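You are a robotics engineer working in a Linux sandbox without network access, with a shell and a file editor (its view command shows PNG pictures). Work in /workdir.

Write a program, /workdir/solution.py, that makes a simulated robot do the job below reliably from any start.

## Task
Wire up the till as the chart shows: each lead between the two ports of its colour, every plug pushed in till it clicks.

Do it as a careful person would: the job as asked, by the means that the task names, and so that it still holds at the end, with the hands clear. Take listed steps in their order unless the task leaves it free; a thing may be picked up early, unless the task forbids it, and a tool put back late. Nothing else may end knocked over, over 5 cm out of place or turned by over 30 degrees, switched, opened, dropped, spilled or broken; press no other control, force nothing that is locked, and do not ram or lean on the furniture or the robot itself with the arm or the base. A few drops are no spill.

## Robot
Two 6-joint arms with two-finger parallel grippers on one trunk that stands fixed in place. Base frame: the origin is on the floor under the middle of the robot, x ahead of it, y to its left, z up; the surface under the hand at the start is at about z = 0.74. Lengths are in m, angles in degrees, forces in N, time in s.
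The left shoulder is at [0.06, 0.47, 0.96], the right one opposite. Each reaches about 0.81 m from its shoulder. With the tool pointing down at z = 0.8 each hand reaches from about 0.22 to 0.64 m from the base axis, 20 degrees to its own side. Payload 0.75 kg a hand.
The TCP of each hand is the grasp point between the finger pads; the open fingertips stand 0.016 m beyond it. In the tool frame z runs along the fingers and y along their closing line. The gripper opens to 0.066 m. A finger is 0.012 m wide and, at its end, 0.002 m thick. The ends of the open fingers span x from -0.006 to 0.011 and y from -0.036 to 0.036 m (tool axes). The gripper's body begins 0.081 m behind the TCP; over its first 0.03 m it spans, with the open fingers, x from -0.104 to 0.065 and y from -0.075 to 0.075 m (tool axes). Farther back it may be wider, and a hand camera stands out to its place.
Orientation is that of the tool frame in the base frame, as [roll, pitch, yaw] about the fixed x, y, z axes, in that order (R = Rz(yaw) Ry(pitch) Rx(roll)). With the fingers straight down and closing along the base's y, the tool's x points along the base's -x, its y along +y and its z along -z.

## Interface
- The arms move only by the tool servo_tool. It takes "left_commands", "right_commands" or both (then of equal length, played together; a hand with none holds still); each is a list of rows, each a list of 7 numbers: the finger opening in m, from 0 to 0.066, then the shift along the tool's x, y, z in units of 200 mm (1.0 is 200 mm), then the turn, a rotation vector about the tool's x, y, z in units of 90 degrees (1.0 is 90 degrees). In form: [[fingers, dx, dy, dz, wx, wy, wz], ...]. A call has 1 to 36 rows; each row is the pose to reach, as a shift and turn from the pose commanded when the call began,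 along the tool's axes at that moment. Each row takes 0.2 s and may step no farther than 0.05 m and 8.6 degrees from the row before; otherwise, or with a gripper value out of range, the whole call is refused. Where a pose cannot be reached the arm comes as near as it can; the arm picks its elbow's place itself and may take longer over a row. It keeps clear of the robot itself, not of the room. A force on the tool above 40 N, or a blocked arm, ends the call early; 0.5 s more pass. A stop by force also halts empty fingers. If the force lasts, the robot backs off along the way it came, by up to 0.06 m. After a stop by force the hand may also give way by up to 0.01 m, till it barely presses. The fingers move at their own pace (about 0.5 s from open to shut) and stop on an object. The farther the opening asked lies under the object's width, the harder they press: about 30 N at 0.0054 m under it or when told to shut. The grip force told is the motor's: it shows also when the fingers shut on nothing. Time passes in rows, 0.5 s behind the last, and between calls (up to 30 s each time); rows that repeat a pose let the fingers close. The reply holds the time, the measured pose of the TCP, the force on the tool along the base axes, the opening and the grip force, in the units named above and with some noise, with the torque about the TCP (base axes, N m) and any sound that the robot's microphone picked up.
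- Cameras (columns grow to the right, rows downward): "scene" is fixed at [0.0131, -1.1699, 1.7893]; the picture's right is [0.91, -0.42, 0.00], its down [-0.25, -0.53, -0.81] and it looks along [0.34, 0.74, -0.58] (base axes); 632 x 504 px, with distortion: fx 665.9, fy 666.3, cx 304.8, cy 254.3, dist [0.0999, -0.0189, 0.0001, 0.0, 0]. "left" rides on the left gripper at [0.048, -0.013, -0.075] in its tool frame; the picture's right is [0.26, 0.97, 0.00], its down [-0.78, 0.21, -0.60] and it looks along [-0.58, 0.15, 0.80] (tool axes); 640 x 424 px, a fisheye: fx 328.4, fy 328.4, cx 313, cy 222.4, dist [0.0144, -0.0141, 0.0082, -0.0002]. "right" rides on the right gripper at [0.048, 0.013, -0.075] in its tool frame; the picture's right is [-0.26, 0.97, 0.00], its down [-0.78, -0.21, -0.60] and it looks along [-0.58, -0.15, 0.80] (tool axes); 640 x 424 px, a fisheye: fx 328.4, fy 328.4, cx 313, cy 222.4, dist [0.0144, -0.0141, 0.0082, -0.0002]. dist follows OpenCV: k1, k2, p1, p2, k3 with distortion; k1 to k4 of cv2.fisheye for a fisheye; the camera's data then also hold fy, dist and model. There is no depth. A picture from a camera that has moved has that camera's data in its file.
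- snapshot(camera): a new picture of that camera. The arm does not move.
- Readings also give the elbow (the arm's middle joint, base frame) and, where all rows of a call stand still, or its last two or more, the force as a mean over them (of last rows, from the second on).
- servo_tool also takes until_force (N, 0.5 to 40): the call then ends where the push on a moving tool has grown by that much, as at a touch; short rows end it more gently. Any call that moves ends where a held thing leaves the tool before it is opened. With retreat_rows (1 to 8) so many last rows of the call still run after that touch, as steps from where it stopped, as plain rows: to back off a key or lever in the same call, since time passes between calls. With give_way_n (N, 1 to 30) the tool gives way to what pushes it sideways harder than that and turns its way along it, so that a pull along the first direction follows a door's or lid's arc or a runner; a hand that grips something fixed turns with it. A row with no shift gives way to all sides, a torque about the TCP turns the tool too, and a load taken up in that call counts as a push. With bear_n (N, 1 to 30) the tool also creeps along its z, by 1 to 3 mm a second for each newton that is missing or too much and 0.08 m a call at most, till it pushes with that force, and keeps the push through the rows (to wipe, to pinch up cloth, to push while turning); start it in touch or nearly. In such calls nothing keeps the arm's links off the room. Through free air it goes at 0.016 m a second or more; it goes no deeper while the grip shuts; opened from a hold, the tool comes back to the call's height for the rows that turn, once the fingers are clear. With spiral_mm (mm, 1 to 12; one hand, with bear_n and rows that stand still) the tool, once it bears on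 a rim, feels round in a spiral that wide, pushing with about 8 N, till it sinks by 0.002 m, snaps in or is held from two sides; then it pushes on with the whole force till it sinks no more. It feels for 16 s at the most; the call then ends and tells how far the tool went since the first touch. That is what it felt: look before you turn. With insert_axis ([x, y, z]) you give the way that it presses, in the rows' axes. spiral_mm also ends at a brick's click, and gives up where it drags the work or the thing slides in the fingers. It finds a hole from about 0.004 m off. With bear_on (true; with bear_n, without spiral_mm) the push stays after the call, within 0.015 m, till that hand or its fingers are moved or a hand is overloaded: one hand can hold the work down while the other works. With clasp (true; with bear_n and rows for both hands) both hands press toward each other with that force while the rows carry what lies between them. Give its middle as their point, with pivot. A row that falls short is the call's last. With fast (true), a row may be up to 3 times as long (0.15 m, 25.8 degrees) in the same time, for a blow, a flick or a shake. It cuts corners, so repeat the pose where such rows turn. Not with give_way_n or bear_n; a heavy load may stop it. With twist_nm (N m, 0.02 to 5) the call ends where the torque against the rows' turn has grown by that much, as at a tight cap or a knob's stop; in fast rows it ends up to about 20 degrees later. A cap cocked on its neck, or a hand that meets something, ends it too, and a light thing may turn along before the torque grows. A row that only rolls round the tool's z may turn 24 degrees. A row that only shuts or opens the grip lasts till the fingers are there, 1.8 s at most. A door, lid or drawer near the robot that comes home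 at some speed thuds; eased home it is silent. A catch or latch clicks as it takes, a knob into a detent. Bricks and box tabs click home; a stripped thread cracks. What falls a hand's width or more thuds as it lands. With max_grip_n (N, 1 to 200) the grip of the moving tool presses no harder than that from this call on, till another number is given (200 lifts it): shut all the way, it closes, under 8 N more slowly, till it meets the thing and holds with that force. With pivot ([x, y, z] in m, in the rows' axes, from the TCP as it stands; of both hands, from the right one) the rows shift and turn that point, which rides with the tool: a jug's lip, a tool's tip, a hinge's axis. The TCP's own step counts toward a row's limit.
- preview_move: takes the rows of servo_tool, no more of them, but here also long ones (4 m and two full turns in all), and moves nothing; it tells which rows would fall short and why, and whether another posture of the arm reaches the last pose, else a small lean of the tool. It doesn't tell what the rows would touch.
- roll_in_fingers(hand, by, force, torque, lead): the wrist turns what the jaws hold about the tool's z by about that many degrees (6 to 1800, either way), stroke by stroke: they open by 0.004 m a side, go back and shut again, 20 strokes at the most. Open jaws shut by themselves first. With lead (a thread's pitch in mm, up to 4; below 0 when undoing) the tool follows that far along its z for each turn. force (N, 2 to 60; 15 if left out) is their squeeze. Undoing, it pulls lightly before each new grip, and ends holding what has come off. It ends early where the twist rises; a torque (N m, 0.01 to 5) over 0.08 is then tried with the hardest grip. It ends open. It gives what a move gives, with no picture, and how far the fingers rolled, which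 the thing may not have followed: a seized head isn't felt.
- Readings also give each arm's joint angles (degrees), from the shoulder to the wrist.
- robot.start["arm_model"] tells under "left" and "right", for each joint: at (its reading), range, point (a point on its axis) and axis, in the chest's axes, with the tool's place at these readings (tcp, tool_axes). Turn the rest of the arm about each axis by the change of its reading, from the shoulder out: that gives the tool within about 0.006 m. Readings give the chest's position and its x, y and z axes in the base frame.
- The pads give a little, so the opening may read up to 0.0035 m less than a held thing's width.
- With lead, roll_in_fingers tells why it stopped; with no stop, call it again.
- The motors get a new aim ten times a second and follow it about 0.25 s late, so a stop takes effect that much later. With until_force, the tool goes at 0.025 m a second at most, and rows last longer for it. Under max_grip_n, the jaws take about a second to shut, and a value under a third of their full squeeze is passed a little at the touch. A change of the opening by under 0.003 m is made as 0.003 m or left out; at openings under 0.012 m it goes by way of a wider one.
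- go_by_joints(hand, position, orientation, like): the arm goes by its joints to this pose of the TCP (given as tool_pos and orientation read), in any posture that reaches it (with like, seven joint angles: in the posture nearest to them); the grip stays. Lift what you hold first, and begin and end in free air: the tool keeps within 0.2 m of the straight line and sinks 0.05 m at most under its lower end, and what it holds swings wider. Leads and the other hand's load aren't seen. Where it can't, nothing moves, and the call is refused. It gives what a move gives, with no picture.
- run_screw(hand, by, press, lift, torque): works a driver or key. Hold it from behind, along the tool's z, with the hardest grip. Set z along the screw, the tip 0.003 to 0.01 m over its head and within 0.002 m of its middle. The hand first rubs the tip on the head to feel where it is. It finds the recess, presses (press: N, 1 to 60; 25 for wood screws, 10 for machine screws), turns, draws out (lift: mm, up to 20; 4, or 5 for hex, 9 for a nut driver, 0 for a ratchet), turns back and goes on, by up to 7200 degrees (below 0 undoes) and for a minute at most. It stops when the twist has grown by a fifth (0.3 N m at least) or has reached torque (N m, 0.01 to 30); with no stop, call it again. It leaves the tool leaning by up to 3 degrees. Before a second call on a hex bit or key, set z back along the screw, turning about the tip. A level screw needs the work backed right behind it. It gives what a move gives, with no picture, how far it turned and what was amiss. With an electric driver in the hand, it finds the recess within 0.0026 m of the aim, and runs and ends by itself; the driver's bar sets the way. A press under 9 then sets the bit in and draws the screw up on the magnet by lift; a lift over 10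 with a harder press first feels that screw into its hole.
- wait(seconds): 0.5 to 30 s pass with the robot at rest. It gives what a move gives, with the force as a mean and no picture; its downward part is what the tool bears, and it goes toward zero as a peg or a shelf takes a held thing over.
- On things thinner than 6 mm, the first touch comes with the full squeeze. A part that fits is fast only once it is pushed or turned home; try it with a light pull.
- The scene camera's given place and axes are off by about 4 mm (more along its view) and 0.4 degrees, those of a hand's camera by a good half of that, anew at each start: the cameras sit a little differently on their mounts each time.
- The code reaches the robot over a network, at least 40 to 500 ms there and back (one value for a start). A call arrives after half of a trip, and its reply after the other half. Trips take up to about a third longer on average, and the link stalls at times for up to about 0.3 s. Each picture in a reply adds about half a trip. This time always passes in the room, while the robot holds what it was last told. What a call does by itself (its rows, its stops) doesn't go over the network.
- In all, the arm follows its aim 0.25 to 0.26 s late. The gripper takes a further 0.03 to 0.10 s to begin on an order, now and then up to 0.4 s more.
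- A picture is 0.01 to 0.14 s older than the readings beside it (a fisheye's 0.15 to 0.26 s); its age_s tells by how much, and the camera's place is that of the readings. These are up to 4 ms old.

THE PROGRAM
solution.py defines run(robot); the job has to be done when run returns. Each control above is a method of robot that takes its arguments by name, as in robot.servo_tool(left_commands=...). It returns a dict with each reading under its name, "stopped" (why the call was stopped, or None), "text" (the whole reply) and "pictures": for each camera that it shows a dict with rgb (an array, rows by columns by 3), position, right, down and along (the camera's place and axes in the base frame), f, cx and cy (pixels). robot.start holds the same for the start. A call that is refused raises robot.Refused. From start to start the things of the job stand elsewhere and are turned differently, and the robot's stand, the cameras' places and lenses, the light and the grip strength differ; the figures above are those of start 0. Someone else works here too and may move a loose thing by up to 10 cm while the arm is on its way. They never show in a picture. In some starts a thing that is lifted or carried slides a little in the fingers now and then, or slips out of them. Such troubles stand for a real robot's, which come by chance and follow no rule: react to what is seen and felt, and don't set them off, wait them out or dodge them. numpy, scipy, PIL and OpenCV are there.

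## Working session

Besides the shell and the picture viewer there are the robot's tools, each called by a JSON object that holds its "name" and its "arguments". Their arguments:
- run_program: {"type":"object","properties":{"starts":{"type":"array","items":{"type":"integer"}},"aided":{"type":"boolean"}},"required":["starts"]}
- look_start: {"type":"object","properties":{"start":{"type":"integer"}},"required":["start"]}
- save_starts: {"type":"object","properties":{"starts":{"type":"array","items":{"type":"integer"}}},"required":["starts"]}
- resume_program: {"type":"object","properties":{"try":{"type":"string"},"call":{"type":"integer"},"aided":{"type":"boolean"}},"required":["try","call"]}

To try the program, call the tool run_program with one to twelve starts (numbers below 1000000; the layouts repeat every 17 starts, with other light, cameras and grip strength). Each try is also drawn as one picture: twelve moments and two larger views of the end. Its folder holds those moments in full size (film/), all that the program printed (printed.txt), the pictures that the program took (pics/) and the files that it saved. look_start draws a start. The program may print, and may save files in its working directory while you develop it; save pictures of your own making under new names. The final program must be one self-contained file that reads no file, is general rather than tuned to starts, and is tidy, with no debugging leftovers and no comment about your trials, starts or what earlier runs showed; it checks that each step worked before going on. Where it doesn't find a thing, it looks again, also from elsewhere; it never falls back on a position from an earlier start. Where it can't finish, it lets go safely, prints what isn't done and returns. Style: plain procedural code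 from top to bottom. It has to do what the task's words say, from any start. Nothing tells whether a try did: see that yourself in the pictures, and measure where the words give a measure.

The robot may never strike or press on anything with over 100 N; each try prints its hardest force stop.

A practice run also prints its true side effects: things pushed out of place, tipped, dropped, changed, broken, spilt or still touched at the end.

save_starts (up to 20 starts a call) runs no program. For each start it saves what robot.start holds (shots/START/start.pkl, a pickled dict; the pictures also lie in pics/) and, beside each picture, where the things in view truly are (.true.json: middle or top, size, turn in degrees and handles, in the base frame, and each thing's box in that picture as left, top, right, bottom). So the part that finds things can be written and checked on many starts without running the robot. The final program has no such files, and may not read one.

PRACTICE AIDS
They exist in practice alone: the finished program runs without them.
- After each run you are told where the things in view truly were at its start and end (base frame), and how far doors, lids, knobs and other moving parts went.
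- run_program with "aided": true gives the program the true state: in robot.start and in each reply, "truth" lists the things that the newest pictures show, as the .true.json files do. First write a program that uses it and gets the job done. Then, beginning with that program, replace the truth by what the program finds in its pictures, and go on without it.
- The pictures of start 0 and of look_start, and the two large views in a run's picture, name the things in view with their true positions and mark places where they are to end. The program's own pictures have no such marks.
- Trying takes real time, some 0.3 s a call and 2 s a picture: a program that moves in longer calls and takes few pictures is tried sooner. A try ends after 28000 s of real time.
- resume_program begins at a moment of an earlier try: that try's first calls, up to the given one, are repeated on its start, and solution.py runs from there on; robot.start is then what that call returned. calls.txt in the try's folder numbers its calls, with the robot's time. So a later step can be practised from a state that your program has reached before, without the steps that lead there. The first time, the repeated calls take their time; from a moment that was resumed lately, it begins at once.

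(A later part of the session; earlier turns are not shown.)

```bash
cd /workdir && wc -l src/* && cat src/a_head.py src/b_vision.py
```

```text
  232 src/a_head.py
  358 src/b_vision.py
  123 src/c_motion.py
  234 src/d_world.py
  181 src/e_plan.py
  397 src/f_act.py
   82 src/g_main.py
 1607 total
"""Wire up the till: each of the four leads goes between the two ports of its colour."""
import itertools

import cv2
import numpy as np
from scipy import ndimage
from scipy.optimize import least_squares
from scipy.spatial.distance import cdist
from scipy.spatial.transform import Rotation

HANDS = ("left", "right")
COLOURS = ("yellow", "red", "blue", "green")
TABLE_Z = 0.74
PORT_Z = 0.7853
RAD = np.pi / 180

# A plug's frame lies in the middle of its body: x toward the tip, y across its wide side.
BODY = {"yellow": (0.015, 0.0085, 0.0065), "red": (0.015, 0.0065, 0.0065),
        "blue": (0.015, 0.0085, 0.0065), "green": (0.015, 0.0105, 0.0065)}
TIP = {"yellow": 0.013, "red": 0.010, "blue": 0.009, "green": 0.009}
ROUNDING = 0.0023
BOOT = (0.010, 0.0046, 0.003)  # length, radius at the body, radius at the cord
BY_BOOT = -0.022  # where along a plug the fingers take it by its boot
CORD_END = np.array([-0.035, 0, 0])  # where the cord begins to bend behind a plug

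# A port's frame lies in the middle of its coloured plate: x into the device, z up.
PLATE = (0.01485, 0.01085, 0.0036)  # half width, half height, corner radius
HOLE = {"yellow": (0.0073, 0.0054, 0.0002), "red": (0.0038, 0.0039, 0.0037),
        "blue": (0.0073, 0.0037, 0.0002), "green": (0.0084, 0.0038, 0.0002)}

# The devices from left to right, as on the chart. Ports: how far left of the middle of the face they lie.
# Boxes: from and to behind the face, half width, top. Push: how many newtons the device takes without sliding.
DEVICES = {"cash drawer": {"ports": {"yellow": -0.085}, "push": 16, "boxes": [(0, 0.285, 0.125, 0.83)]},
           "printer": {"ports": {"yellow": 0.05, "red": 0.0, "blue": -0.05}, "push": 8.5,
                       "boxes": [(0, 0.18, 0.08, 0.825), (0.032, 0.15, 0.066, 0.865)]},
           "till": {"ports": {"blue": 0.07, "red": 0.0, "green": -0.07}, "push": 16,
                    "boxes": [(0, 0.2, 0.12, 0.822), (0.115, 0.2, 0.12, 1.0)]},
           "scale": {"ports": {"green": 0.055}, "push": 12, "boxes": [(0, 0.2, 0.105, 0.836)]}}
DECK = (0.174, 0.838)  # front edge and top of the deck that carries the arms

WOOD = np.array([130.0, 104.0, 72.0])
HUE = {"yellow": (41, 66, 0.55), "red": (-18, 13, 0.42),  # from, to, least saturation
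       "blue": (205, 240, 0.42), "green": (110, 165, 0.36)}
TINT = {"yellow": (0, 1, -1.2), "red": (1, -1.15, 0), "blue": (-0.5, -0.5, 1), "green": (-1, 1, 0)}

# By how much each joint reads beyond its aim after turning up, and after turning down.
LAG = np.array([[-0.14, -0.55, -0.42, -0.04, -0.05, -0.1], [0.14, 1.55, 0.4, 0.04, 0.22, 0.1]]) * RAD
STIFFNESS = np.array([170, 200, 370, 75, 160, 20])  # N m per radian
JOINT_RANGE = np.array([[-170, -100, 28, -110, 10, -168], [170, 67, 170, 110, 122, 168]])

PAD = np.array([0.003, 0.0, 0.012])  # the spot between the fingertips that holds a plug, in the tool's frame
FINGER_EDGE = np.array([[-0.031, 0.0076, -0.06], [0, 0, 0.016]])  # the far edge of a shut finger, as the camera sees it
MARGIN = 5  # pixels beside a finger's edge that are not trusted
# Points on the outside of the gripper's rail, far block, camera and wrist, in the tool's frame.
GRIPPER = np.array([*itertools.product((-0.024, 0, 0.022), np.linspace(-0.075, 0.075, 11), (-0.08, -0.1)),
                    *itertools.product((-0.104, -0.08, -0.055), (-0.023, 0, 0.023), (-0.098, -0.138)),
                    *itertools.product((0.04, 0.065), (-0.025, 0, 0.025), (-0.068, -0.09)),
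                    *itertools.product((-0.03, 0.03), (-0.03, 0.03), (-0.13, -0.17, -0.21))])
# The same for a finger, its y counted from its pad, beginning with the four corners of its tip.
FINGER = np.array([(x, y, 0.016 - t) for t in (0, 0.008, 0.016, 0.024, 0.033, 0.042, 0.052, 0.063, 0.075)
                   for y in (0, min(0.002 + 0.42 * t, 0.028))
                   for x in np.linspace(-min(0.002 + 0.42 * t, 0.029), min(0.008 + 0.35 * t, 0.029), 5 if y and t else 2)])
WIGGLE = np.tile([2.2, 5.5, -2.2, -5.5], 8) * RAD  # rolling the hand to and fro, row by row
WIDE_WIGGLE = np.tile([4.5, 9, 1.8, -4.5, -9, -1.8], 5) * RAD
FINE_WIGGLE = np.tile([1.0, 2.5, -1.0, -2.5], 8) * RAD
DETOURS = ((0, 0), (0, 0.025), (0.4, 0.025), (0, 0.06), (0.6, 0.06), (1, 0.11), (1, 0.17))  # share inward, metres up
SIDE = {"left": 1, "right": -1}
ORDER = ("yellow", "green", "red", "blue")

# Where the left hand looks from (x, y, z, heading, tilt); the right hand's posts are their mirror images.
POSTS = [(0.28, 0.03, 0.96, 0, -10), (0.31, 0.02, 0.88, -10, 20), (0.33, -0.02, 0.93, 60, 0),
         (0.33, 0.28, 0.93, -60, 0), (0.31, 0.28, 0.88, 10, 20), (0.28, 0.25, 0.96, 0, -10),
         (0.3, 0.15, 0.9, 0, 25), (0.3, 0.36, 0.92, 20, 10), (0.26, 0.15, 0.93, 30, -20), (0.33, 0.14, 0.9, -30, 0)]
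# Where the tip is aimed across a port, try after try.
AIM_OFFSETS = [(0, 0), (0, 0), (0, 0.0012), (0, -0.0012), (0.0012, 0), (-0.0012, 0), (0, 0.0022), (0, -0.0022)]

ARM = {}
FACES = {}  # each device's face, as a frame like that of a port
PORTS = [{"device": name, "colour": colour, "offset": offset, "wired": False, "lost": False, "tries": 0}
         for name, device in DEVICES.items() for colour, offset in device["ports"].items()]
LOOSE = {colour: [] for colour in COLOURS}  # the plugs on the table, the latest seen first
CELL = 0.002
GRID = np.stack(np.meshgrid(np.arange(0.1, 0.7, CELL), np.arange(-0.6, 0.6, CELL), TABLE_Z + 0.002, indexing="ij"), -1)[:, :, 0]
CORDS = np.zeros(GRID.shape[:2], int)  # for each cell of the table: 0, or the number of the colour lying there
SNAGS = {colour: [] for colour in COLOURS}  # where a cord runs in under a device, and how much of it is free
MISSES = []  # grips that have failed, with the pose of the plug
RESTS = []  # where plugs have been laid down
HEARD = []


# ---------------------------------------------------------------- geometry

def rot_x(a):
    c, s = np.cos(a), np.sin(a)
    return np.array([[1, 0, 0], [0, c, -s], [0, s, c]])


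def rot_y(a):
    c, s = np.cos(a), np.sin(a)
    return np.array([[c, 0, s], [0, 1, 0], [-s, 0, c]])


def rot_z(a):
    c, s = np.cos(a), np.sin(a)
    return np.array([[c, -s, 0], [s, c, 0], [0, 0, 1]])


def frame(place=(0, 0, 0), turn=np.eye(3)):
    pose = np.eye(4)
    pose[:3, :3], pose[:3, 3] = turn, place
    return pose


def twist_frame(twist):
    return frame(twist[:3], cv2.Rodrigues(np.array(twist[3:], float))[0])


def frame_twist(pose):
    return np.r_[pose[:3, 3], Rotation.from_matrix(pose[:3, :3]).as_rotvec()]


def inverse(pose):
    return frame(-pose[:3, 3] @ pose[:3, :3], pose[:3, :3].T)


def shifted(pose, shift):
    """The pose moved along the base axes."""
    return frame(pose[:3, 3] + shift, pose[:3, :3])


def apply(pose, points):
    return points @ pose[:3, :3].T + pose[:3, 3]


def heading(pose):
    return np.arctan2(pose[1, 0], pose[0, 0])


def gap(a, b):
    return np.linalg.norm(a[:3, 3] - b[:3, 3])


def unit(v):
    return v / (np.linalg.norm(v, axis=-1, keepdims=True) + 1e-12)


# ---------------------------------------------------------------- the arms' kinematics

def read_pose(reply, hand):
    turn = Rotation.from_euler("xyz", reply[hand + "_orientation"], degrees=True)
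    return frame(reply[hand + "_tool_pos"], turn.as_matrix())


def camera_pose(picture):
    u, _, v = np.linalg.svd(np.array([picture["right"], picture["down"], picture["along"]]).T)
    return frame(picture["position"], u @ v)


def set_up_arm(start, hand):
    model = start["arm_model"][hand]
    shoulder, elbow, wrist = np.array(model["point"])[[1, 3, 5]]
    upper = elbow - shoulder
    arm = ARM[hand] = {
        "sign": np.sign(model["axis"][0][2]),
        "shoulder": shoulder + start["chest position"],
        "upper": np.linalg.norm(upper),
        "fore": np.linalg.norm(wrist - elbow),
        "tool": np.linalg.norm(model["tcp"] - wrist),
        "crank": np.arctan2(np.hypot(*upper[:2]), upper[2]) - model["at"][1] * RAD,
        "errors": np.zeros(17),
        "gain": wood_gain(start["pictures"][hand]["rgb"]),
        "opening": 0.066,
        "width": 0.066,
        "load": None,
        "aim": read_pose(start, hand),
        "way": np.ones(6)}
    arm["mount"] = inverse(arm["aim"]) @ camera_pose(start["pictures"][hand])
    arm["joints"] = joints_for(hand, arm["aim"])


def pose_for(hand, q):
    arm = ARM[hand]
    s, turn = arm["sign"], rot_z(arm["sign"] * q[0])
    place = arm["shoulder"] + (turn @ rot_y(q[1] + arm["crank"]))[:, 2] * arm["upper"]
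    turn = turn @ rot_y(q[1] + q[2])
    place = place + turn[:, 2] * arm["fore"]
    turn = turn @ rot_z(s * q[3]) @ rot_y(q[4]) @ rot_z(s * q[5])
    return frame(place + turn[:, 2] * arm["tool"], turn)


def joints_for(hand, pose):
    """Joint angles with the elbow up; beyond its reach the arm is stretched toward the pose."""
    arm = ARM[hand]
    s, a, b = arm["sign"], arm["upper"], arm["fore"]
    wrist = pose[:3, 3] - pose[:3, 2] * arm["tool"] - arm["shoulder"]
    waist = np.arctan2(wrist[1], wrist[0])
    bend = np.arccos(np.clip((wrist @ wrist - a * a - b * b) / (2 * a * b), -1, 1))
    lean = np.arctan2(np.hypot(*wrist[:2]), wrist[2]) - np.arctan2(b * np.sin(bend), a + b * np.cos(bend))
    m = (rot_z(waist) @ rot_y(lean + bend)).T @ pose[:3, :3]
    return np.array([s * waist, lean - arm["crank"], bend + arm["crank"], s * np.arctan2(m[1, 2], m[0, 2]),
                     np.arccos(np.clip(m[2, 2], -1, 1)), s * np.arctan2(m[2, 1], -m[2, 0])])


def base_error(hand, errors):
    shoulder = frame(ARM[hand]["shoulder"])
    return shoulder @ twist_frame(np.r_[errors[12:], 0]) @ inverse(shoulder)


def true_tool(hand, q=None, errors=None):
    """Where the tool really is at these readings. The errors: 6 joint offsets, 6 of the camera's mount, 5 of the base."""
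    q = ARM[hand]["joints"] if q is None else q
    errors = ARM[hand]["errors"] if errors is None else errors
    return base_error(hand, errors) @ pose_for(hand, q + errors[:6])


def true_camera(hand, q, errors=None):
    errors = ARM[hand]["errors"] if errors is None else errors
    return true_tool(hand, q, errors) @ ARM[hand]["mount"] @ twist_frame(errors[6:12])


def jacobian(hand, point):
    """How a point in the tool's frame moves with each joint."""
    q = ARM[hand]["joints"]
    return np.array([apply(true_tool(hand, q + d), point) - apply(true_tool(hand), point) for d in np.eye(6) * 1e-5]).T / 1e-5


def readings_for(hand, pose):
    """What the joints read when the tool really is at this pose."""
    errors = ARM[hand]["errors"]
    return joints_for(hand, inverse(base_error(hand, errors)) @ pose) - errors[:6]


# ---------------------------------------------------------------- pictures

def wood_gain(rgb):
    """Gains for red, green and blue that give the table top its usual colour."""
    hue, sat, value = cv2.split(cv2.cvtColor(np.float32(rgb) / 255, cv2.COLOR_RGB2HSV))
    wood = np.float32(rgb[(hue > 22) & (hue < 44) & (sat > 0.18) & (sat < 0.62) & (value > 0.25) & (value < 0.95)])
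    return WOOD / WOOD[1] / np.median(wood / wood[:, 1:2], axis=0) if len(wood) > 2000 else np.ones(3)


def fisheye(lens, angle):
    k, a2 = lens["dist"], angle * angle
    return 1 + a2 * (k[0] + a2 * (k[1] + a2 * (k[2] + a2 * k[3])))


def to_rays(lens, pixels):
    flat = (pixels - [lens["cx"], lens["cy"]]) / [lens["f"], lens["fy"]]
    angle = radius = np.linalg.norm(flat, axis=-1, keepdims=True)
    for _ in range(4):
        angle = radius / fisheye(lens, angle)
    return np.concatenate([unit(flat) * np.sin(angle), np.cos(angle)], axis=-1)


def to_pixels(lens, points):
    angle = np.arccos(np.clip(unit(points)[..., 2:], -1, 1))
    return unit(points[..., :2]) * angle * fisheye(lens, angle) * [lens["f"], lens["fy"]] + [lens["cx"], lens["cy"]]


def sample(image, pixels, outside=0.0):
    return ndimage.map_coordinates(np.float32(image), [pixels[..., 1], pixels[..., 0]], order=1, cval=outside)


def outline(image, mask, colour):
    """Points on the rim of a colour's patches, to a fraction of a pixel, with their outward directions."""
    rows, cols = np.nonzero(mask & ~ndimage.binary_erosion(mask, border_value=1))
    down, right = np.gradient(cv2.GaussianBlur(np.float32(mask), (0, 0), 1.2))
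    out = -np.c_[right[rows, cols], down[rows, cols]]
    keep = np.linalg.norm(out, axis=1) > 0.08
    points, out = np.c_[cols, rows][keep].astype(float), unit(out[keep])
    tint = cv2.GaussianBlur(image @ np.float32(TINT[colour]), (0, 0), 0.6)
    steps = np.linspace(-3, 3, 13)
    for _ in range(2):
        across = sample(tint, points[:, None] + steps[:, None] * out[:, None])
        low = across[:, -3:].mean(axis=1)
        rise = np.maximum(across[:, :3].mean(axis=1) - low, 1e-3)
        share = np.clip((across - low[:, None]) / rise[:, None], -0.1, 1.1)
        move = 0.5 * (share.sum(axis=1) - share[:, 0] / 2 - share[:, -1] / 2) - 3
        points = points + np.clip(move, -2, 2)[:, None] * out
    keep = (rise > 10) & (abs(move) < 0.7) & (points > 4).all(axis=1) & (points < np.array(mask.shape[::-1]) - 5).all(axis=1)
    return points[keep], out[keep]


def make_view(hand, picture):
    arm = ARM[hand]
    lens = {key: picture[key] for key in ("f", "fy", "cx", "cy", "dist")}
    image = np.float32(picture["rgb"] * arm["gain"])
    hue, sat, value = cv2.split(cv2.cvtColor(cv2.GaussianBlur(image, (0, 0), 0.7) / 255, cv2.COLOR_RGB2HSV))
    view = {"hand": hand, "lens": lens, "mask": {}, "edges": {}, "sat": sat, "value": value,
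            "wood": (hue > 20) & (hue < 46) & (sat > 0.28) & (value > 0.12),
            "joints": joints_for(hand, camera_pose(picture) @ inverse(arm["mount"]))}
    for colour, (first, last, least) in HUE.items():
        strength = sat * value * (((hue - first) % 360 < last - first) & (sat > least))
        mask = strength > np.maximum(0.07, 0.4 * cv2.dilate(strength, np.ones((11, 11))))
        points, out = outline(image, mask, colour)
        rays = to_rays(lens, points)
        view["mask"][colour] = mask
        view["edges"][colour] = rays, unit(to_rays(lens, points + out) - rays)
    coloured = np.any(list(view["mask"].values()), axis=0)
    view["covered"] = {colour: ndimage.binary_dilation(coloured & ~mask, iterations=2) & ~mask for colour, mask in view["mask"].items()}
    view["camera"] = true_camera(hand, view["joints"])
    return view


# ---------------------------------------------------------------- fitting plugs and ports to outlines

def box_distance(points, half, rounding):
    over = abs(points) - np.array(half) + rounding
    return np.linalg.norm(np.maximum(over, 0), axis=-1) + np.minimum(over.max(axis=-1), 0) - rounding


def plug_distance(colour, points):
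    behind = -points[..., 0] - BODY[colour][0]
    cone = np.hypot(points[..., 1], points[..., 2]) - BOOT[1] + (BOOT[1] - BOOT[2]) * behind / BOOT[0]
< truncated lines 324-338 >
... depth, span = trials[np.arange(len(rays)), miss.argmin(axis=1)], 2 * span / (count - 1)
    points = eye + depth[:, None] * rays
    out = slope(lambda p: plug_distance(colour, p), points)
    out = unit(out - rays * np.sum(out * rays, axis=1, keepdims=True))
    on_plug = points[:, 0] > 0.002 - BODY[colour][0] - BOOT[0]
    return np.where(on_plug, miss.min(axis=1) + 0.0008 * depth, 1.0), points, out


def plate_distance(colour, points):
    return np.maximum(box_distance(points, PLATE[:2], PLATE[2]), -box_distance(points, HOLE[colour][:2], HOLE[colour][2]))


def plate_rim(colour, eye, rays):
    depth = -eye[0] / np.maximum(rays[:, 0], 1e-3)
    points = eye + depth[:, None] * rays
    flat = np.c_[np.zeros(len(rays)), slope(lambda p: plate_distance(colour, p), points[:, 1:])]
    out = unit(np.cross(np.cross([1, 0, 0], flat), rays))
    lean = np.sum(out * flat, axis=1)
    return plate_distance(colour, points[:, 1:]) * abs(lean) - 0.0009 * depth, points, out * np.sign(lean)[:, None]


def fit(view, colour, rim, guess, spread, gates=(6, 4, 3, 2, 1.5, 1.5), start=None):
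    """Moves a pose till its shape lies on the colour's outline. The spread tells how far (m) and by how
    many degrees it may be off the guess, along its own axes. Gives the pose and the length of rim matched (m)."""
    rays, outs = view["edges"][colour]
    pose = guess if start is None else start
    toward = apply(inverse(view["camera"]), pose[:3, 3])
    near = (np.linalg.norm(np.cross(rays, toward), axis=1) < 0.036) & (rays @ toward > 0)
    rays, outs = rays[near], outs[near]
    pixel = np.linalg.norm(toward) / view["lens"]["f"]
    firmness = 1 / (np.array(spread) * [1, 1, 1, RAD, RAD, RAD]) ** 2
    if len(rays) < 12:
        return pose, 0.0
    for gate in gates:
        camera = inverse(pose) @ view["camera"]
        miss, points, out = rim(colour, camera[:3, 3], rays @ camera[:3, :3].T)
        agrees = np.sum(out * (outs @ camera[:3, :3].T), axis=1) > 0.7
        weight = agrees * np.clip(1 - (miss / pixel / gate) ** 2, 0, 1) ** 2
        rows = np.c_[out, np.cross(points, out)]
        weighted = rows.T * weight / (0.8 * pixel) ** 2
        off = frame_twist(inverse(guess) @ pose)
        pose = pose @ twist_frame(np.linalg.solve(weighted @ rows + np.diag(firmness), weighted @ miss - firmness * off))
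    return pose, np.sum(weight > 0.2) * pixel


def plug_points(colour):
    """Points whose hulls make up a plug's body and its boot."""
    corners = np.array(np.meshgrid([-1, 1], [-1, 1], [-1, 1])).reshape(3, -1).T
    body = (corners[:, None] * (np.array(BODY[colour]) - 0.002 * (1 - np.eye(3)))).reshape(-1, 3)
    ring = np.array([[0, np.cos(a), np.sin(a)] for a in np.arange(8) * np.pi / 4])
    back = np.array([-BODY[colour][0], 0, 0])
    return body, np.vstack([back + ring * BOOT[1], back - [BOOT[0], 0, 0] + ring * BOOT[2]])


def lying_plug(colour, x, y, yaw, on_side):
    return frame([x, y, TABLE_Z + BODY[colour][1 if on_side else 2]], rot_z(yaw) @ rot_x(on_side * np.pi / 2))


def draw_hull(shape, pixels):
    canvas = np.zeros(shape, np.uint8)
    cv2.fillConvexPoly(canvas, cv2.convexHull(np.int32(np.round(pixels * 8))), 1, shift=3)
    return canvas


def match_plug(view, colour, spot, free):
    """The likeliest poses of a plug lying near a spot on the table, by matching its silhouette to the free mask."""
    eye, step = view["camera"][:3, 3], 0.001
    along = unit(spot - eye)
    right = unit(np.cross(along, view["camera"][:3, 1]))
    axes = np.array([right, np.cross(along, right)])
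    grid = (np.stack(np.meshgrid(np.arange(101), np.arange(101)), axis=-1) - 50) * step
    patch = sample(np.maximum(free, 0.4 * view["covered"][colour]), to_pixels(view["lens"], apply(inverse(view["camera"]), spot + grid @ axes)))
    found = []
    for on_side in (False, True)[:1 + (colour != "red")]:
        for yaw in np.arange(0, 360, 12) * RAD:
            pose = lying_plug(colour, *spot[:2], yaw, on_side)
            ways = [apply(pose, part) - eye for part in plug_points(colour)]
            body, boot = [draw_hull((71, 71), (w * ((spot - eye) @ along / (w @ along))[:, None]) @ axes.T / step + 35) for w in ways]
            whole = body | boot
            pattern = np.float32(whole) + 1.5 * (whole - body) - 0.8 * (cv2.dilate(whole, np.ones((7, 7))) - whole)
            _, score, _, best = cv2.minMaxLoc(cv2.matchTemplate(patch, np.float32(pattern), cv2.TM_CCORR))
            way = spot + (np.array(best) - 15) * step @ axes - eye
            place = eye + way * (spot[2] - eye[2]) / way[2]
            found.append((score / pattern.clip(0).sum(), on_side, lying_plug(colour, *place[:2], yaw, on_side)))
    return sorted(found, key=lambda f: -f[0])


def plug_look(view, colour, pose):
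    """How well a plug at this pose explains the picture: the share of its body and of its boot in its colour,
    and its silhouette. What another lead covers is left out of the count, up to a part."""
    mask, covered = view["mask"][colour], view["covered"][colour]
    local = inverse(view["camera"]) @ pose
    body, boot = [draw_hull(mask.shape, to_pixels(view["lens"], apply(local, part))) > 0 for part in plug_points(colour)]
    shares = [mask[part].sum() / max((part & ~covered).sum(), 0.6 * part.sum(), 1) for part in (body, boot & ~body)]
    return shares[0], shares[1] if (boot & ~body).any() else 1.0, body | boot


def find_plugs(view, colour, rough=False):
    """The plugs of a colour that lie on the table, each as a dict with its pose. Rough: the camera's pose is still in doubt."""
    bridged = cv2.morphologyEx(np.uint8(view["mask"][colour]), cv2.MORPH_CLOSE, cv2.getStructuringElement(cv2.MORPH_ELLIPSE, (21, 21)))
    free = view["mask"][colour] | (bridged > 0) & view["covered"][colour]
    eye, turn = view["camera"][:3, 3], view["camera"][:3, :3]
    thickness = cv2.distanceTransform(np.uint8(free), cv2.DIST_L2, 5)
    rows, cols = np.nonzero((thickness > 2.5) & (thickness >= cv2.dilate(thickness, np.ones((7, 7)))))
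    rays = to_rays(view["lens"], np.c_[cols, rows].astype(float)) @ turn.T
    depth = (TABLE_Z + 0.0065 - eye[2]) / np.minimum(rays[:, 2], -1e-3)
    spots, radius = eye + rays * depth[:, None], thickness[rows, cols] * depth / view["lens"]["f"]
    likely = (radius > 0.0042) & (radius < 0.017) & (depth < 0.5) & (rays[:, 2] < -0.3) & (spots[:, 0] < 0.72)
    spread = (0.02, 0.02, 0.02, 4, 4, 20) if rough else (0.01, 0.01, 0.002, 4, 3, 20)
    plugs, tried = [], []
    for i in sorted(np.nonzero(likely)[0], key=lambda i: -radius[i]):
        if not free[rows[i], cols[i]] or any(np.linalg.norm(spots[i] - t) < 0.012 for t in tried):
            continue
        tried.append(spots[i])
        matches, fits = match_plug(view, colour, spots[i], free), []
        for score, on_side, guess in matches:
            if score < max(0.5, matches[0][0] - 0.12) or len(fits) == 4:
                break
            if any(on_side == f["on_side"] and guess[:3, 0] @ f["pose"][:3, 0] > 0.8 for f in fits):
                continue
            order = [0, 2, 1, 3, 5, 4] if on_side else range(6)
            pose, rim = fit(view, colour, plug_rim, guess, np.array(spread)[order])
            body, boot, shape = plug_look(view, colour, pose)
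            shown = 1 - min(0.35, (view["covered"][colour] & shape).sum() / max(shape.sum(), 1))
            off = abs(pose[2, 3] - guess[2, 3]) / spread[2]
            fits.append({"colour": colour, "pose": pose, "on_side": on_side, "rim": rim, "filled": body, "shown": shown, "shape": shape,
                         "merit": rim / 0.11 + body + 0.5 * boot - 0.02 * off ** 2 - 0.04 * on_side})
        best = max(fits, key=lambda f: f["merit"], default=None)
        if best and min(best["rim"] / 0.045, best["filled"] / 0.7, free[best["shape"]].mean() / 0.6) > best["shown"]:
            shape = best.pop("shape")
            free &= ~shape
            around = ndimage.binary_dilation(shape, iterations=6) & ~ndimage.binary_dilation(shape, iterations=2)
            if (view["wood"] | view["covered"][colour])[around].mean() > 0.35:
                plugs.append(best)
    return plugs


def find_ports(view, colour, rough=False):
    """The poses of the empty ports of a colour that are wholly in sight."""
    eye, turn = view["camera"][:3, 3], view["camera"][:3, :3]
    labels, _ = ndimage.label(view["mask"][colour])
    ports = []
    for label, box in enumerate(ndimage.find_objects(labels), 1):
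        patch = labels[box] == label
        if not 80 < patch.sum() < 12000:
            continue
        pixels = np.argwhere(patch)[:, ::-1] + [box[1].start, box[0].start]
        hull = cv2.convexHull(np.int32(pixels))
        area = cv2.contourArea(hull) + cv2.arcLength(hull, True) / 2
        ray = turn @ to_rays(view["lens"], pixels.mean(axis=0))
        if patch.sum() < 0.5 * area or ray[0] < 0.2:
            continue
        fits = []
        for yaw in (0, -25 * RAD, 25 * RAD):
            facing = max(ray @ rot_z(yaw)[:, 0], 0.1)
            place = eye + ray * view["lens"]["f"] * np.sqrt(4 * PLATE[0] * PLATE[1] * facing / area)
            if abs(place[2] - PORT_Z) > 0.06 or not 0.3 < place[0] < 0.75:
                continue
            if not rough:
                place = eye + ray * (PORT_Z - eye[2]) / ray[2] if ray[2] < -0.25 else place
            spread = (0.03, 0.03, 0.03, 4, 4, 15) if rough else (0.02, 0.02, 0.002, 0.3, 0.3, 15)
            pose, rim = fit(view, colour, plate_rim, frame(place, rot_z(yaw)), spread, (8, 5, 3, 2, 1.5, 1.5))
            whole = (cv2.arcLength(hull, True) + 2 * np.sqrt(np.pi * max(area - patch.sum(), 0))) * gap(pose, view["camera"]) / view["lens"]["f"]
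            fits.append((rim / whole, pose))
        share, pose = max(fits, key=lambda f: f[0], default=(0, None))
        if share > 0.55 and abs(pose[2, 3] - PORT_Z) < (0.04 if rough else 0.008) and plate_look(view, colour, pose):
            ports.append(pose)
    return ports


def plate_look(view, colour, pose):
    """Whether the picture shows this colour all over the plate, faintly at most in its hole, and not around it."""
    grid = np.array(np.meshgrid(np.linspace(-0.018, 0.018, 25), np.linspace(-0.014, 0.014, 21))).reshape(2, -1).T
    pixels = to_pixels(view["lens"], apply(inverse(view["camera"]) @ pose, np.c_[np.zeros(len(grid)), grid]))
    seen = sample(view["mask"][colour], pixels)
    strength = seen * sample(view["sat"] * view["value"], pixels)
    distance, hole = plate_distance(colour, grid), box_distance(grid, HOLE[colour][:2], HOLE[colour][2]) < -0.0015
    plate, around = distance < -0.0015, (distance > 0.0015) & ~hole
    return seen[plate].mean() > 0.88 and strength[hole].mean() < 0.65 * strength[plate].mean() and seen[around].mean() < 0.25


# ---------------------------------------------------------------- calibration

def group_sightings(views, rough):
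    """Gathers what the views show into landmarks: (height, [(view, place in its camera's frame), ...])."""
    marks = []
    for view in views:
        view["camera"] = true_camera(view["hand"], view["joints"])
        for colour in COLOURS:
            sights = [("port", PORT_Z, pose) for pose in find_ports(view, colour, rough)]
            sights += [("plug", TABLE_Z + BODY[colour][1 if p["on_side"] else 2], p["pose"])
                       for p in find_plugs(view, colour, rough) if p["filled"] > 0.88 and p["rim"] > 0.07]
            for kind, height, pose in sights:
                sight = (view, apply(inverse(view["camera"]), pose[:3, 3]))
                marks.append({"kind": (kind, colour), "height": height, "sights": [sight]})
    return marks


def mark_place(mark):
    return np.median([apply(true_camera(view["hand"], view["joints"]), local) for view, local in mark["sights"]], axis=0)


def merge_marks(marks, reach):
    """Joins sightings of one kind from different views, the nearest first."""
    marks = [dict(mark, place=mark_place(mark)) for mark in marks]
    while True:
        pairs = [(np.linalg.norm(a["place"] - b["place"]) / reach[a["kind"][0]], i, j)
                 for i, a in enumerate(marks) for j, b in enumerate(marks[:i])
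                 if a["kind"] == b["kind"] and not any(u is v for u, _ in a["sights"] for v, _ in b["sights"])]
        if not pairs or min(pairs)[0] > 1:
            return marks
        _, i, j = min(pairs)
        other = marks.pop(i)
        marks[j]["sights"] = marks[j]["sights"] + other["sights"]
        marks[j]["place"] = mark_place(marks[j])


def adjust(views, marks):
    """Finds the arms' errors that make all sightings of each landmark agree."""
    spread = np.r_[np.array([1, 0.7, 0.7, 3, 2, 3]) * RAD, [0.0012] * 3, [0.2 * RAD] * 3, [0.003] * 3, [0.4 * RAD] * 2]
    sights = [(k, next(i for i, v in enumerate(views) if v is view), local)
              for k, mark in enumerate(marks) for view, local in mark["sights"]]
    which, where, local = (np.array(column) for column in zip(*sights))
    heights = np.array([mark["height"] for mark in marks])
    sure = np.array([0.0005 if mark["kind"][0] == "port" else 0.001 for mark in marks])
    ranges = np.linalg.norm(local, axis=1, keepdims=True)
    ways = local / ranges

    def misfit(x):
        errors = dict(zip(HANDS, x.reshape(2, -1) * spread))
        cameras = np.array([true_camera(v["hand"], v["joints"], errors[v["hand"]]) for v in views])[where]
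        places = np.einsum("nij,nj->ni", cameras[:, :3, :3], local) + cameras[:, :3, 3]
        along = np.einsum("nij,nj->ni", cameras[:, :3, :3], ways)
        outer = along[:, :, None] * along[:, None, :]
        root = (np.eye(3) - outer) / (0.0003 + 0.0015 * ranges[..., None]) + outer / (0.15 * ranges[..., None] ** 2)
        info, pull = np.zeros((len(marks), 3, 3)), np.zeros((len(marks), 3))
        info[:, 2, 2], pull[:, 2] = 1 / sure ** 2, heights / sure ** 2
        np.add.at(info, which, root @ root)
        np.add.at(pull, which, np.einsum("nij,nj->ni", root @ root, places))
        best = np.linalg.solve(info, pull[..., None])[..., 0]
        return np.r_[np.einsum("nij,nj->ni", root, places - best[which]).ravel(), (best[:, 2] - heights) / sure, x]

    x = np.concatenate([ARM[hand]["errors"] / spread for hand in HANDS])
    for loss in ("soft_l1", "cauchy"):
        x = least_squares(misfit, x, loss=loss, f_scale=2.0, max_nfev=25).x
    for hand, errors in zip(HANDS, x.reshape(2, -1) * spread):
        ARM[hand]["errors"] = errors


def calibrate(views):
    """Works out the arms' errors from the plugs and ports in the views. Gives the landmarks."""
    sightings = group_sightings(views, True)
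    adjust(views, sightings)
    adjust(views, merge_marks(sightings, {"port": 0.05, "plug": 0.015}))
    adjust(views, merge_marks(sightings, {"port": 0.03, "plug": 0.012}))
    marks = merge_marks(group_sightings(views, False), {"port": 0.02, "plug": 0.008})
    adjust(views, marks)
    for view in views:
        view["camera"] = true_camera(view["hand"], view["joints"])
    return marks
```

```bash
cd /workdir && cat src/c_motion.py src/d_world.py
```

```text
# ---------------------------------------------------------------- moving

def tool_turn(yaw, tilt, lean=0.0):
    """The fingers point down and by the tilt toward the heading; the camera looks that way from behind them."""
    return rot_z(yaw) @ rot_x(lean) @ rot_y(np.pi - tilt)


def backed(pose, distance):
    return pose @ frame((0, 0, -distance))


def joint_room(q):
    """By how many degrees the joints stay within their working range; below zero they do not."""
    return min((q / RAD - JOINT_RANGE[0]).min(), (JOINT_RANGE[1] - q / RAD).min())


def between(a, b, step, turn):
    """Poses along the straight way from a to b, b included."""
    way = frame_twist(inverse(a) @ b)
    count = int(max(1, np.ceil(np.linalg.norm(way[:3]) / step), np.ceil(np.linalg.norm(way[3:]) / turn)))
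    return [a @ twist_frame(way * k / count) for k in range(1, count + 1)]


def swing(a, b):
    """Readings along the way on which every joint turns evenly."""
    count = int(np.ceil(abs((b - a) * [1.3, 1.3, 1, 0.8, 0.8, 0.7]).max() / (4 * RAD))) + 1
    return [a + (b - a) * k / count for k in range(1, count + 1)]


def listen(reply):
    HEARD.append(str(reply.get("heard", "")))
    return reply


def trailing(arm, q):
    """By how much the joints read beyond their aims at this posture; the shoulder's share grows with the reach."""
    reach = arm["upper"] * np.sin(q[1] + arm["crank"]) + arm["fore"] * np.sin(q[1] + q[2])
    return np.where(arm["way"] > 0, *LAG) * [1, reach / 0.43, 1, 1, 1, 1]


def send(robot, hand, aims, **options):
    """Gives the motors these aims one after the other, in as many rows and calls as that takes."""
    arm = ARM[hand]
    aims = [pose for a, b in zip([arm["aim"]] + aims, aims) for pose in between(a, b, 0.047, 8 * RAD)]
    for first in range(0, len(aims), 36):
        part = aims[first:first + 36]
        ways = [frame_twist(inverse(arm["aim"]) @ aim) for aim in part]
        rows = [[float(v) for v in (arm["opening"], *way[:3] / 0.2, *way[3:] / (np.pi / 2))] for way in ways]
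        reply = listen(robot.servo_tool(**{hand + "_commands": rows}, **options))
        arm["joints"], arm["width"] = joints_for(hand, read_pose(reply, hand)), reply[hand + "_gripper_width"]
        arm["force"] = np.array(reply.get(hand + "_mean force", reply[hand + "_ft_force"]))
        if "the measured one" in reply["text"]:
            arm["aim"] = read_pose(reply, hand)
        elif reply["stopped"] or "out of reach" in reply["text"]:
            arm["aim"] = pose_for(hand, arm["joints"] - trailing(arm, arm["joints"]))
        else:
            arm["aim"] = part[-1]
            continue
        raise RuntimeError(f"the {hand} arm was held up")


def follow(robot, hand, path):
    """Takes the joints through these readings. Each joint trails its aim by its friction, so the aim runs ahead."""
    arm = ARM[hand]
    aim, last, turned, aims = joints_for(hand, arm["aim"]), arm["joints"], arm["joints"], []
    for q in path:
        moves = abs(q - last) > 0.03 * RAD
        turned = np.where(moves & (np.sign(q - last) != arm["way"]), last, turned)
        arm["way"] = np.where(moves, np.sign(q - last), arm["way"])
        aim = np.where(moves, q - trailing(arm, q), aim)
        last = np.where(moves, q, last)
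        aims.append(pose_for(hand, aim))
    send(robot, hand, aims + aims[-1:] * 2)
    # A joint that has just slid some way tells where its aim really is.
    slid = (arm["joints"] - turned) * arm["way"] > 0.3 * RAD
    arm["aim"] = pose_for(hand, np.where(slid, arm["joints"] - trailing(arm, arm["joints"]), aim))


def go_straight(robot, hand, *poses, step=0.02):
    stops = [true_tool(hand), *poses]
    follow(robot, hand, [readings_for(hand, pose) for a, b in zip(stops, stops[1:]) for pose in between(a, b, step, 6 * RAD)])


def step_aim(robot, hand, step, rows=3):
    send(robot, hand, [pose_for(hand, joints_for(hand, ARM[hand]["aim"]) + step)] * rows)


def nudge(robot, hand, pose):
    """A small step: the aim moves by what is missing, and through most of the play of a joint that has to turn back."""
    arm = ARM[hand]
    step = readings_for(hand, pose) - arm["joints"]
    back = (step * arm["way"] < 0) & (abs(step) > np.array([0.08, 0.1, 0.12, 0.6, 0.4, 0.6]) * RAD)
    arm["way"] = np.where(back, -arm["way"], arm["way"])
    step_aim(robot, hand, step + 0.7 * back * arm["way"] * (LAG[1] - LAG[0]))


def ease_off(robot, hand):
    """Takes the push off the tool without moving it."""
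    arm = ARM[hand]
    send(robot, hand, [pose_for(hand, arm["joints"] - trailing(arm, arm["joints"]))] * 2)


def set_down(robot, hand, pose):
    """From just above this pose, lowers the tool to it or till it meets the table."""
    arm = ARM[hand]
    touching = min(arm["force"][2] + 4.5, 13)
    for _ in range(3):
        if gap(true_tool(hand), pose) > 0.012:
            raise RuntimeError(f"the {hand} fingers do not get down to the table")
        if arm["force"][2] > touching or abs(apply(inverse(pose), true_tool(hand)[:3, 3]) / [0.002, 0.0015, 0.001]).max() < 1:
            return
        nudge(robot, hand, pose)


def set_fingers(robot, hand, opening):
    ARM[hand]["opening"] = opening
    send(robot, hand, [ARM[hand]["aim"]] * 5)


def look(robot, hand):
    return make_view(hand, listen(robot.snapshot(camera=hand))["pictures"][hand])


# ---------------------------------------------------------------- what stands where

def port_pose(port):
    return FACES[port["device"]] @ frame((0, port["offset"], 0))


def note_port(port, pose):
    FACES[port["device"]] = frame(pose[:3, 3], rot_z(heading(pose))) @ frame((0, -port["offset"], 0))


def empty_ports(colour):
    return [port for port in PORTS if port["colour"] == colour and not port["wired"]]


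def seated(port):
    """The pose of a plug that is home in this port."""
    return port_pose(port) @ frame((-BODY[port["colour"]][0], 0, 0))


def plug_box(colour, pose):
    length = BODY[colour][0] + (TIP[colour] + BOOT[0]) / 2
    return pose @ frame(((TIP[colour] - BOOT[0]) / 2, 0, 0)), (length, *BODY[colour][1:])


def device_boxes():
    return [(face @ frame(((front + back) / 2, 0, top - 0.2 - PORT_Z)), ((back - front) / 2, half, 0.2))
            for name, face in FACES.items() for front, back, half, top in DEVICES[name]["boxes"]]


def obstacles(loose=()):
    """The boxes to keep clear of: the deck, the devices, the plugs in them and these loose plugs."""
    boxes = [(frame((DECK[0] - 0.5, 0, DECK[1] - 0.02)), (0.5, 1.0, 0.02))] + device_boxes()
    boxes += [plug_box(port["colour"], seated(port)) for port in PORTS if port["wired"]]
    return boxes + [plug_box(plug["colour"], plug["pose"]) for plug in loose]


def clearance(points, boxes):
    into = np.array([inverse(pose) for pose, _ in boxes])
    local = points @ into[:, :3, :3].transpose(0, 2, 1) + into[:, None, :3, 3]
    return box_distance(local, np.array([half for _, half in boxes])[:, None], 0).min()


def finger_points(opening, count=None):
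    finger = FINGER[:count] + [0, opening / 2, 0]
    return np.vstack([finger, finger * [1, -1, 1]])


def hand_points(opening):
    return np.vstack([finger_points(opening), GRIPPER])


def other_hand(hand):
    return HANDS[1 - HANDS.index(hand)]


def arm_room(hand, points):
    """How far (m) these points stay off the other hand."""
    other = other_hand(hand)
    return cdist(points, apply(true_tool(other), hand_points(ARM[other]["width"]))).min() - 0.02


def hand_room(hand, pose, points, boxes):
    """How far (m) these points of the hand stay off the boxes. The robot keeps a distance from its deck, by its readings."""
    read = pose_for(hand, readings_for(hand, pose))
    return min(clearance(apply(pose, points), boxes), clearance(apply(read, points), boxes[:1]) - 0.009)


def overreach(colour, pose, slack=0.0):
    """By how much (m) a plug at this pose draws its cord beyond what is free of it, where it is held fast."""
    tethers = SNAGS[colour] + [(port_pose(port)[:3, 3], 0.33) for port in PORTS if port["colour"] == colour and port["wired"]]
    return max([0] + [np.linalg.norm(apply(pose, CORD_END) - spot) - free + slack for spot, free in tethers])


def cords_at(points):
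    cells = np.round((points[..., :2] - GRID[0, 0, :2]) / CELL).astype(int).clip(0, np.array(CORDS.shape) - 1)
    return CORDS[cells[..., 0], cells[..., 1]]


def on_open_table(view, plug):
    """False for what only seems to lie on the table: a spot inside a device, or one behind a plug that is home."""
    eye, place = view["camera"][:3, 3], plug["pose"][:3, 3]
    homes = [seated(port)[:3, 3] for port in PORTS if port["wired"] and port["colour"] == plug["colour"]]
    return (clearance(place[None], obstacles()[:1] + device_boxes()) > 0
            and all(np.linalg.norm(np.cross(home - eye, unit(place - eye))) > 0.012 for home in homes))


def is_gone(view, plug):
    """Whether a near view shows bare table where the plug was."""
    shape = plug_look(view, plug["colour"], plug["pose"])[2]
    bare = view["wood"] & ~view["mask"][plug["colour"]]
    return gap(plug["pose"], view["camera"]) < 0.31 and shape.sum() > 50 and bare[shape].mean() > 0.8


def track_ports(view):
    """Moves a device whose empty port shows away from its place, and notes a port that has lost its plug."""
    for colour in COLOURS:
        for pose in find_ports(view, colour):
            port = min((port for port in PORTS if port["colour"] == colour), key=lambda port: gap(port_pose(port), pose))
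            off, far = gap(port_pose(port), pose), gap(pose, view["camera"])
            if far < 0.3 and off < (0.025 if port["wired"] else 0.12):
                port["wired"] = False
                if off > 0.03 or port["lost"]:
                    note_port(port, pose)
                    port["lost"] = far > 0.26


def take_in(view):
    """Brings the devices, the loose plugs and the map of the cords up to date. Gives the plugs that the view shows."""
    track_ports(view)
    shown, bodies = [], np.zeros((len(COLOURS), *view["wood"].shape), bool)
    for colour, body in zip(COLOURS, bodies):
        seen = [plug for plug in find_plugs(view, colour) if on_open_table(view, plug)]
        seen.sort(key=lambda plug: -plug["merit"])
        known = [plug for plug in LOOSE[colour] if not is_gone(view, plug)]
        LOOSE[colour] = []
        for plug in [plug for plug in seen if gap(plug["pose"], view["camera"]) < 0.31] + known + seen:
            apart = all(gap(plug["pose"], other["pose"]) > 0.013 for other in LOOSE[colour])
            if apart and len(LOOSE[colour]) < len(empty_ports(colour)):
                LOOSE[colour].append(plug)
                body |= ndimage.binary_dilation(plug_look(view, colour, plug["pose"])[2], iterations=4)
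        shown += seen
    local = apply(inverse(view["camera"]), GRID)
    pixels, near = to_pixels(view["lens"], local), np.linalg.norm(local, axis=-1) < 0.31
    CORDS[near & (sample(view["wood"] | bodies.any(axis=0), pixels) > 0.5)] = 0
    for number, (colour, body) in enumerate(zip(COLOURS, bodies), 1):
        CORDS[near & (sample(view["mask"][colour] & ~body, pixels) > 0.5)] = number
    return shown


def place_devices(marks, views):
    """Sets each device's face from the ports among the landmarks that lie as on the chart. False if one cannot be placed."""
    spots = {}
    for colour in COLOURS:
        found = sorted((mark for mark in marks if mark["kind"] == ("port", colour)), key=lambda mark: -len(mark["sights"]))
        found = [mark_place(mark) for mark in found]
        spots[colour] = found[:1] + [place for place in found if np.linalg.norm(place - found[0]) > 0.04][:1]
    for name in ("printer", "till"):
        offsets, fits = DEVICES[name]["ports"], []
        for left, right in itertools.combinations(offsets, 2):
            for a, b in itertools.product(spots[left], spots[right]):
                yaw = np.arctan2(b[0] - a[0], a[1] - b[1])
                if abs(np.linalg.norm(a - b) - offsets[left] + offsets[right]) < 0.008 and abs(yaw) < 0.6:
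                    middle = (a + b - (offsets[left] + offsets[right]) * rot_z(yaw)[:, 1]) / 2
                    fits.append((offsets[left] - offsets[right], frame([*middle[:2], PORT_Z], rot_z(yaw))))
        if not fits:
            return False
        FACES[name] = max(fits, key=lambda f: f[0])[1]
    for name, colour, neighbour in (("cash drawer", "yellow", "printer"), ("scale", "green", "till")):
        taken = apply(FACES[neighbour], np.array([0, DEVICES[neighbour]["ports"][colour], 0]))
        spot = next((place for place in spots[colour] if np.linalg.norm(place - taken) > 0.04), None)
        if spot is None:
            return False
        poses = [(gap(pose, view["camera"]), pose) for view in views for pose in find_ports(view, colour)
                 if np.linalg.norm(pose[:3, 3] - spot) < 0.03]
        yaw = np.average([heading(pose) for _, pose in poses], weights=[far ** -4 for far, _ in poses]) if poses else 0.0
        FACES[name] = frame([*spot[:2], PORT_Z], rot_z(yaw)) @ frame((0, -DEVICES[name]["ports"][colour], 0))
    return True


def find_snags(views):
    """Notes where the loop of a cord runs in under a device, as it may be caught there."""
    for (name, face), colour in itertools.product(FACES.items(), COLOURS):
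        half = DEVICES[name]["boxes"][0][2]
        foot = apply(face, np.array([(x, y, TABLE_Z + 0.002 - PORT_Z) for x in (-0.004, -0.007) for y in np.arange(-half, half, 0.002)]))
        hits = np.zeros(len(foot), int)
        for view in views:
            local = apply(inverse(view["camera"]), foot)
            hits += (sample(view["mask"][colour], to_pixels(view["lens"], local)) > 0.5) & (np.linalg.norm(local, axis=1) < 0.5)
        if hits.sum() > 5 and LOOSE[colour]:
            spot = foot[hits > 0].mean(axis=0)
            free = min(np.linalg.norm(apply(plug["pose"], CORD_END) - spot) for plug in LOOSE[colour])
            SNAGS[colour] = [max(SNAGS[colour] + [(spot, free)], key=lambda snag: snag[1])]


# ---------------------------------------------------------------- routes

def post(hand, x, y, z, yaw, tilt):
    """A pose given for the left hand in metres and degrees, mirrored for the right one."""
    return frame((x, y * SIDE[hand], z), tool_turn(yaw * SIDE[hand] * RAD, tilt * RAD))


def route_margin(hand, path):
    """How far (m) the gripper stays off things along these readings."""
    points, boxes = hand_points(max(ARM[hand]["opening"], ARM[hand]["width"])), obstacles()
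    points = np.vstack([points, PAD + [[-0.028, 0, 0.012], [0.025, 0, 0]]]) if ARM[hand]["opening"] == 0 else points
    poses = [true_tool(hand, q) for q in path]
    return min(min(hand_room(hand, pose, points, boxes), arm_room(hand, apply(pose, points)),
                   apply(pose, points)[:, 2].min() - TABLE_Z - 0.02) for pose in poses)


def route_strain(hand, path):
    load = ARM[hand]["load"]
    return max(overreach(load["colour"], true_tool(hand, q) @ load["pose"]) for q in path) if load else 0.0


def travel(robot, hand, goal):
    """Goes through free air by the lowest route that keeps clear of things and does not draw a held lead tight."""
    first, last = ARM[hand]["joints"], readings_for(hand, goal)
    enough = min(0.025, route_margin(hand, [first, last])) - 0.003
    allowed = route_strain(hand, [first, last]) + 0.005
    routes = []
    for turns, (inward, up) in itertools.product(([first, last], [(first + last) / 2]), DETOURS):
        vias = [true_tool(hand, q) for q in turns if up]
        vias = [shifted(via, (inward * (0.31 - via[0, 3]), 0, np.clip(0.82 + up - via[2, 3], 0, up))) for via in vias]
        stops = [first] + [readings_for(hand, via) for via in vias] + [last]
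        path = [q for a, b in zip(stops, stops[1:]) for q in swing(a, b)]
        margin, cramp = route_margin(hand, path), max(0, *(-3 - joint_room(q) for q in stops[1:]))
        routes.append((max(0, enough - margin) + 0.3 * max(0, route_strain(hand, path) - allowed) + 0.002 * cramp, margin, path))
        if routes[-1][0] == 0:
            break
    routes = [route for route in routes if route[1] >= min(0, enough)]
    if not routes:
        raise RuntimeError(f"the {hand} arm has no free route")
    follow(robot, hand, min(routes, key=lambda route: route[0])[2])


def draw_back(robot, hand, distance):
    """Lifts the hand along its fingers, or as near to that as the joints and the things around allow."""
    here, points, boxes, ways = true_tool(hand), hand_points(ARM[hand]["width"]), obstacles(), []
    for ahead, share in itertools.product((0, 0.4, -0.4), (1, 0.7, 0.35, 0)):
        goal = shifted(backed(here, share * distance), (ahead * distance, 0, (1 - share) * distance))
        room = min(hand_room(hand, pose, points, boxes) for pose in between(here, goal, 0.015, 1))
        ways.append((min(room, 0.002) + 0.002 * min(joint_room(readings_for(hand, goal)) + 2, 0), goal))
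    go_straight(robot, hand, max(ways, key=lambda way: way[0])[1])


def take_turn(robot, hand):
    """Parks the other arm, so that this one has the table to itself."""
    other = other_hand(hand)
    parked = post(other, 0.28, 0.46, 1.0, 0, 0)
    if gap(true_tool(other), parked) > 0.05:
        travel(robot, other, parked)
```

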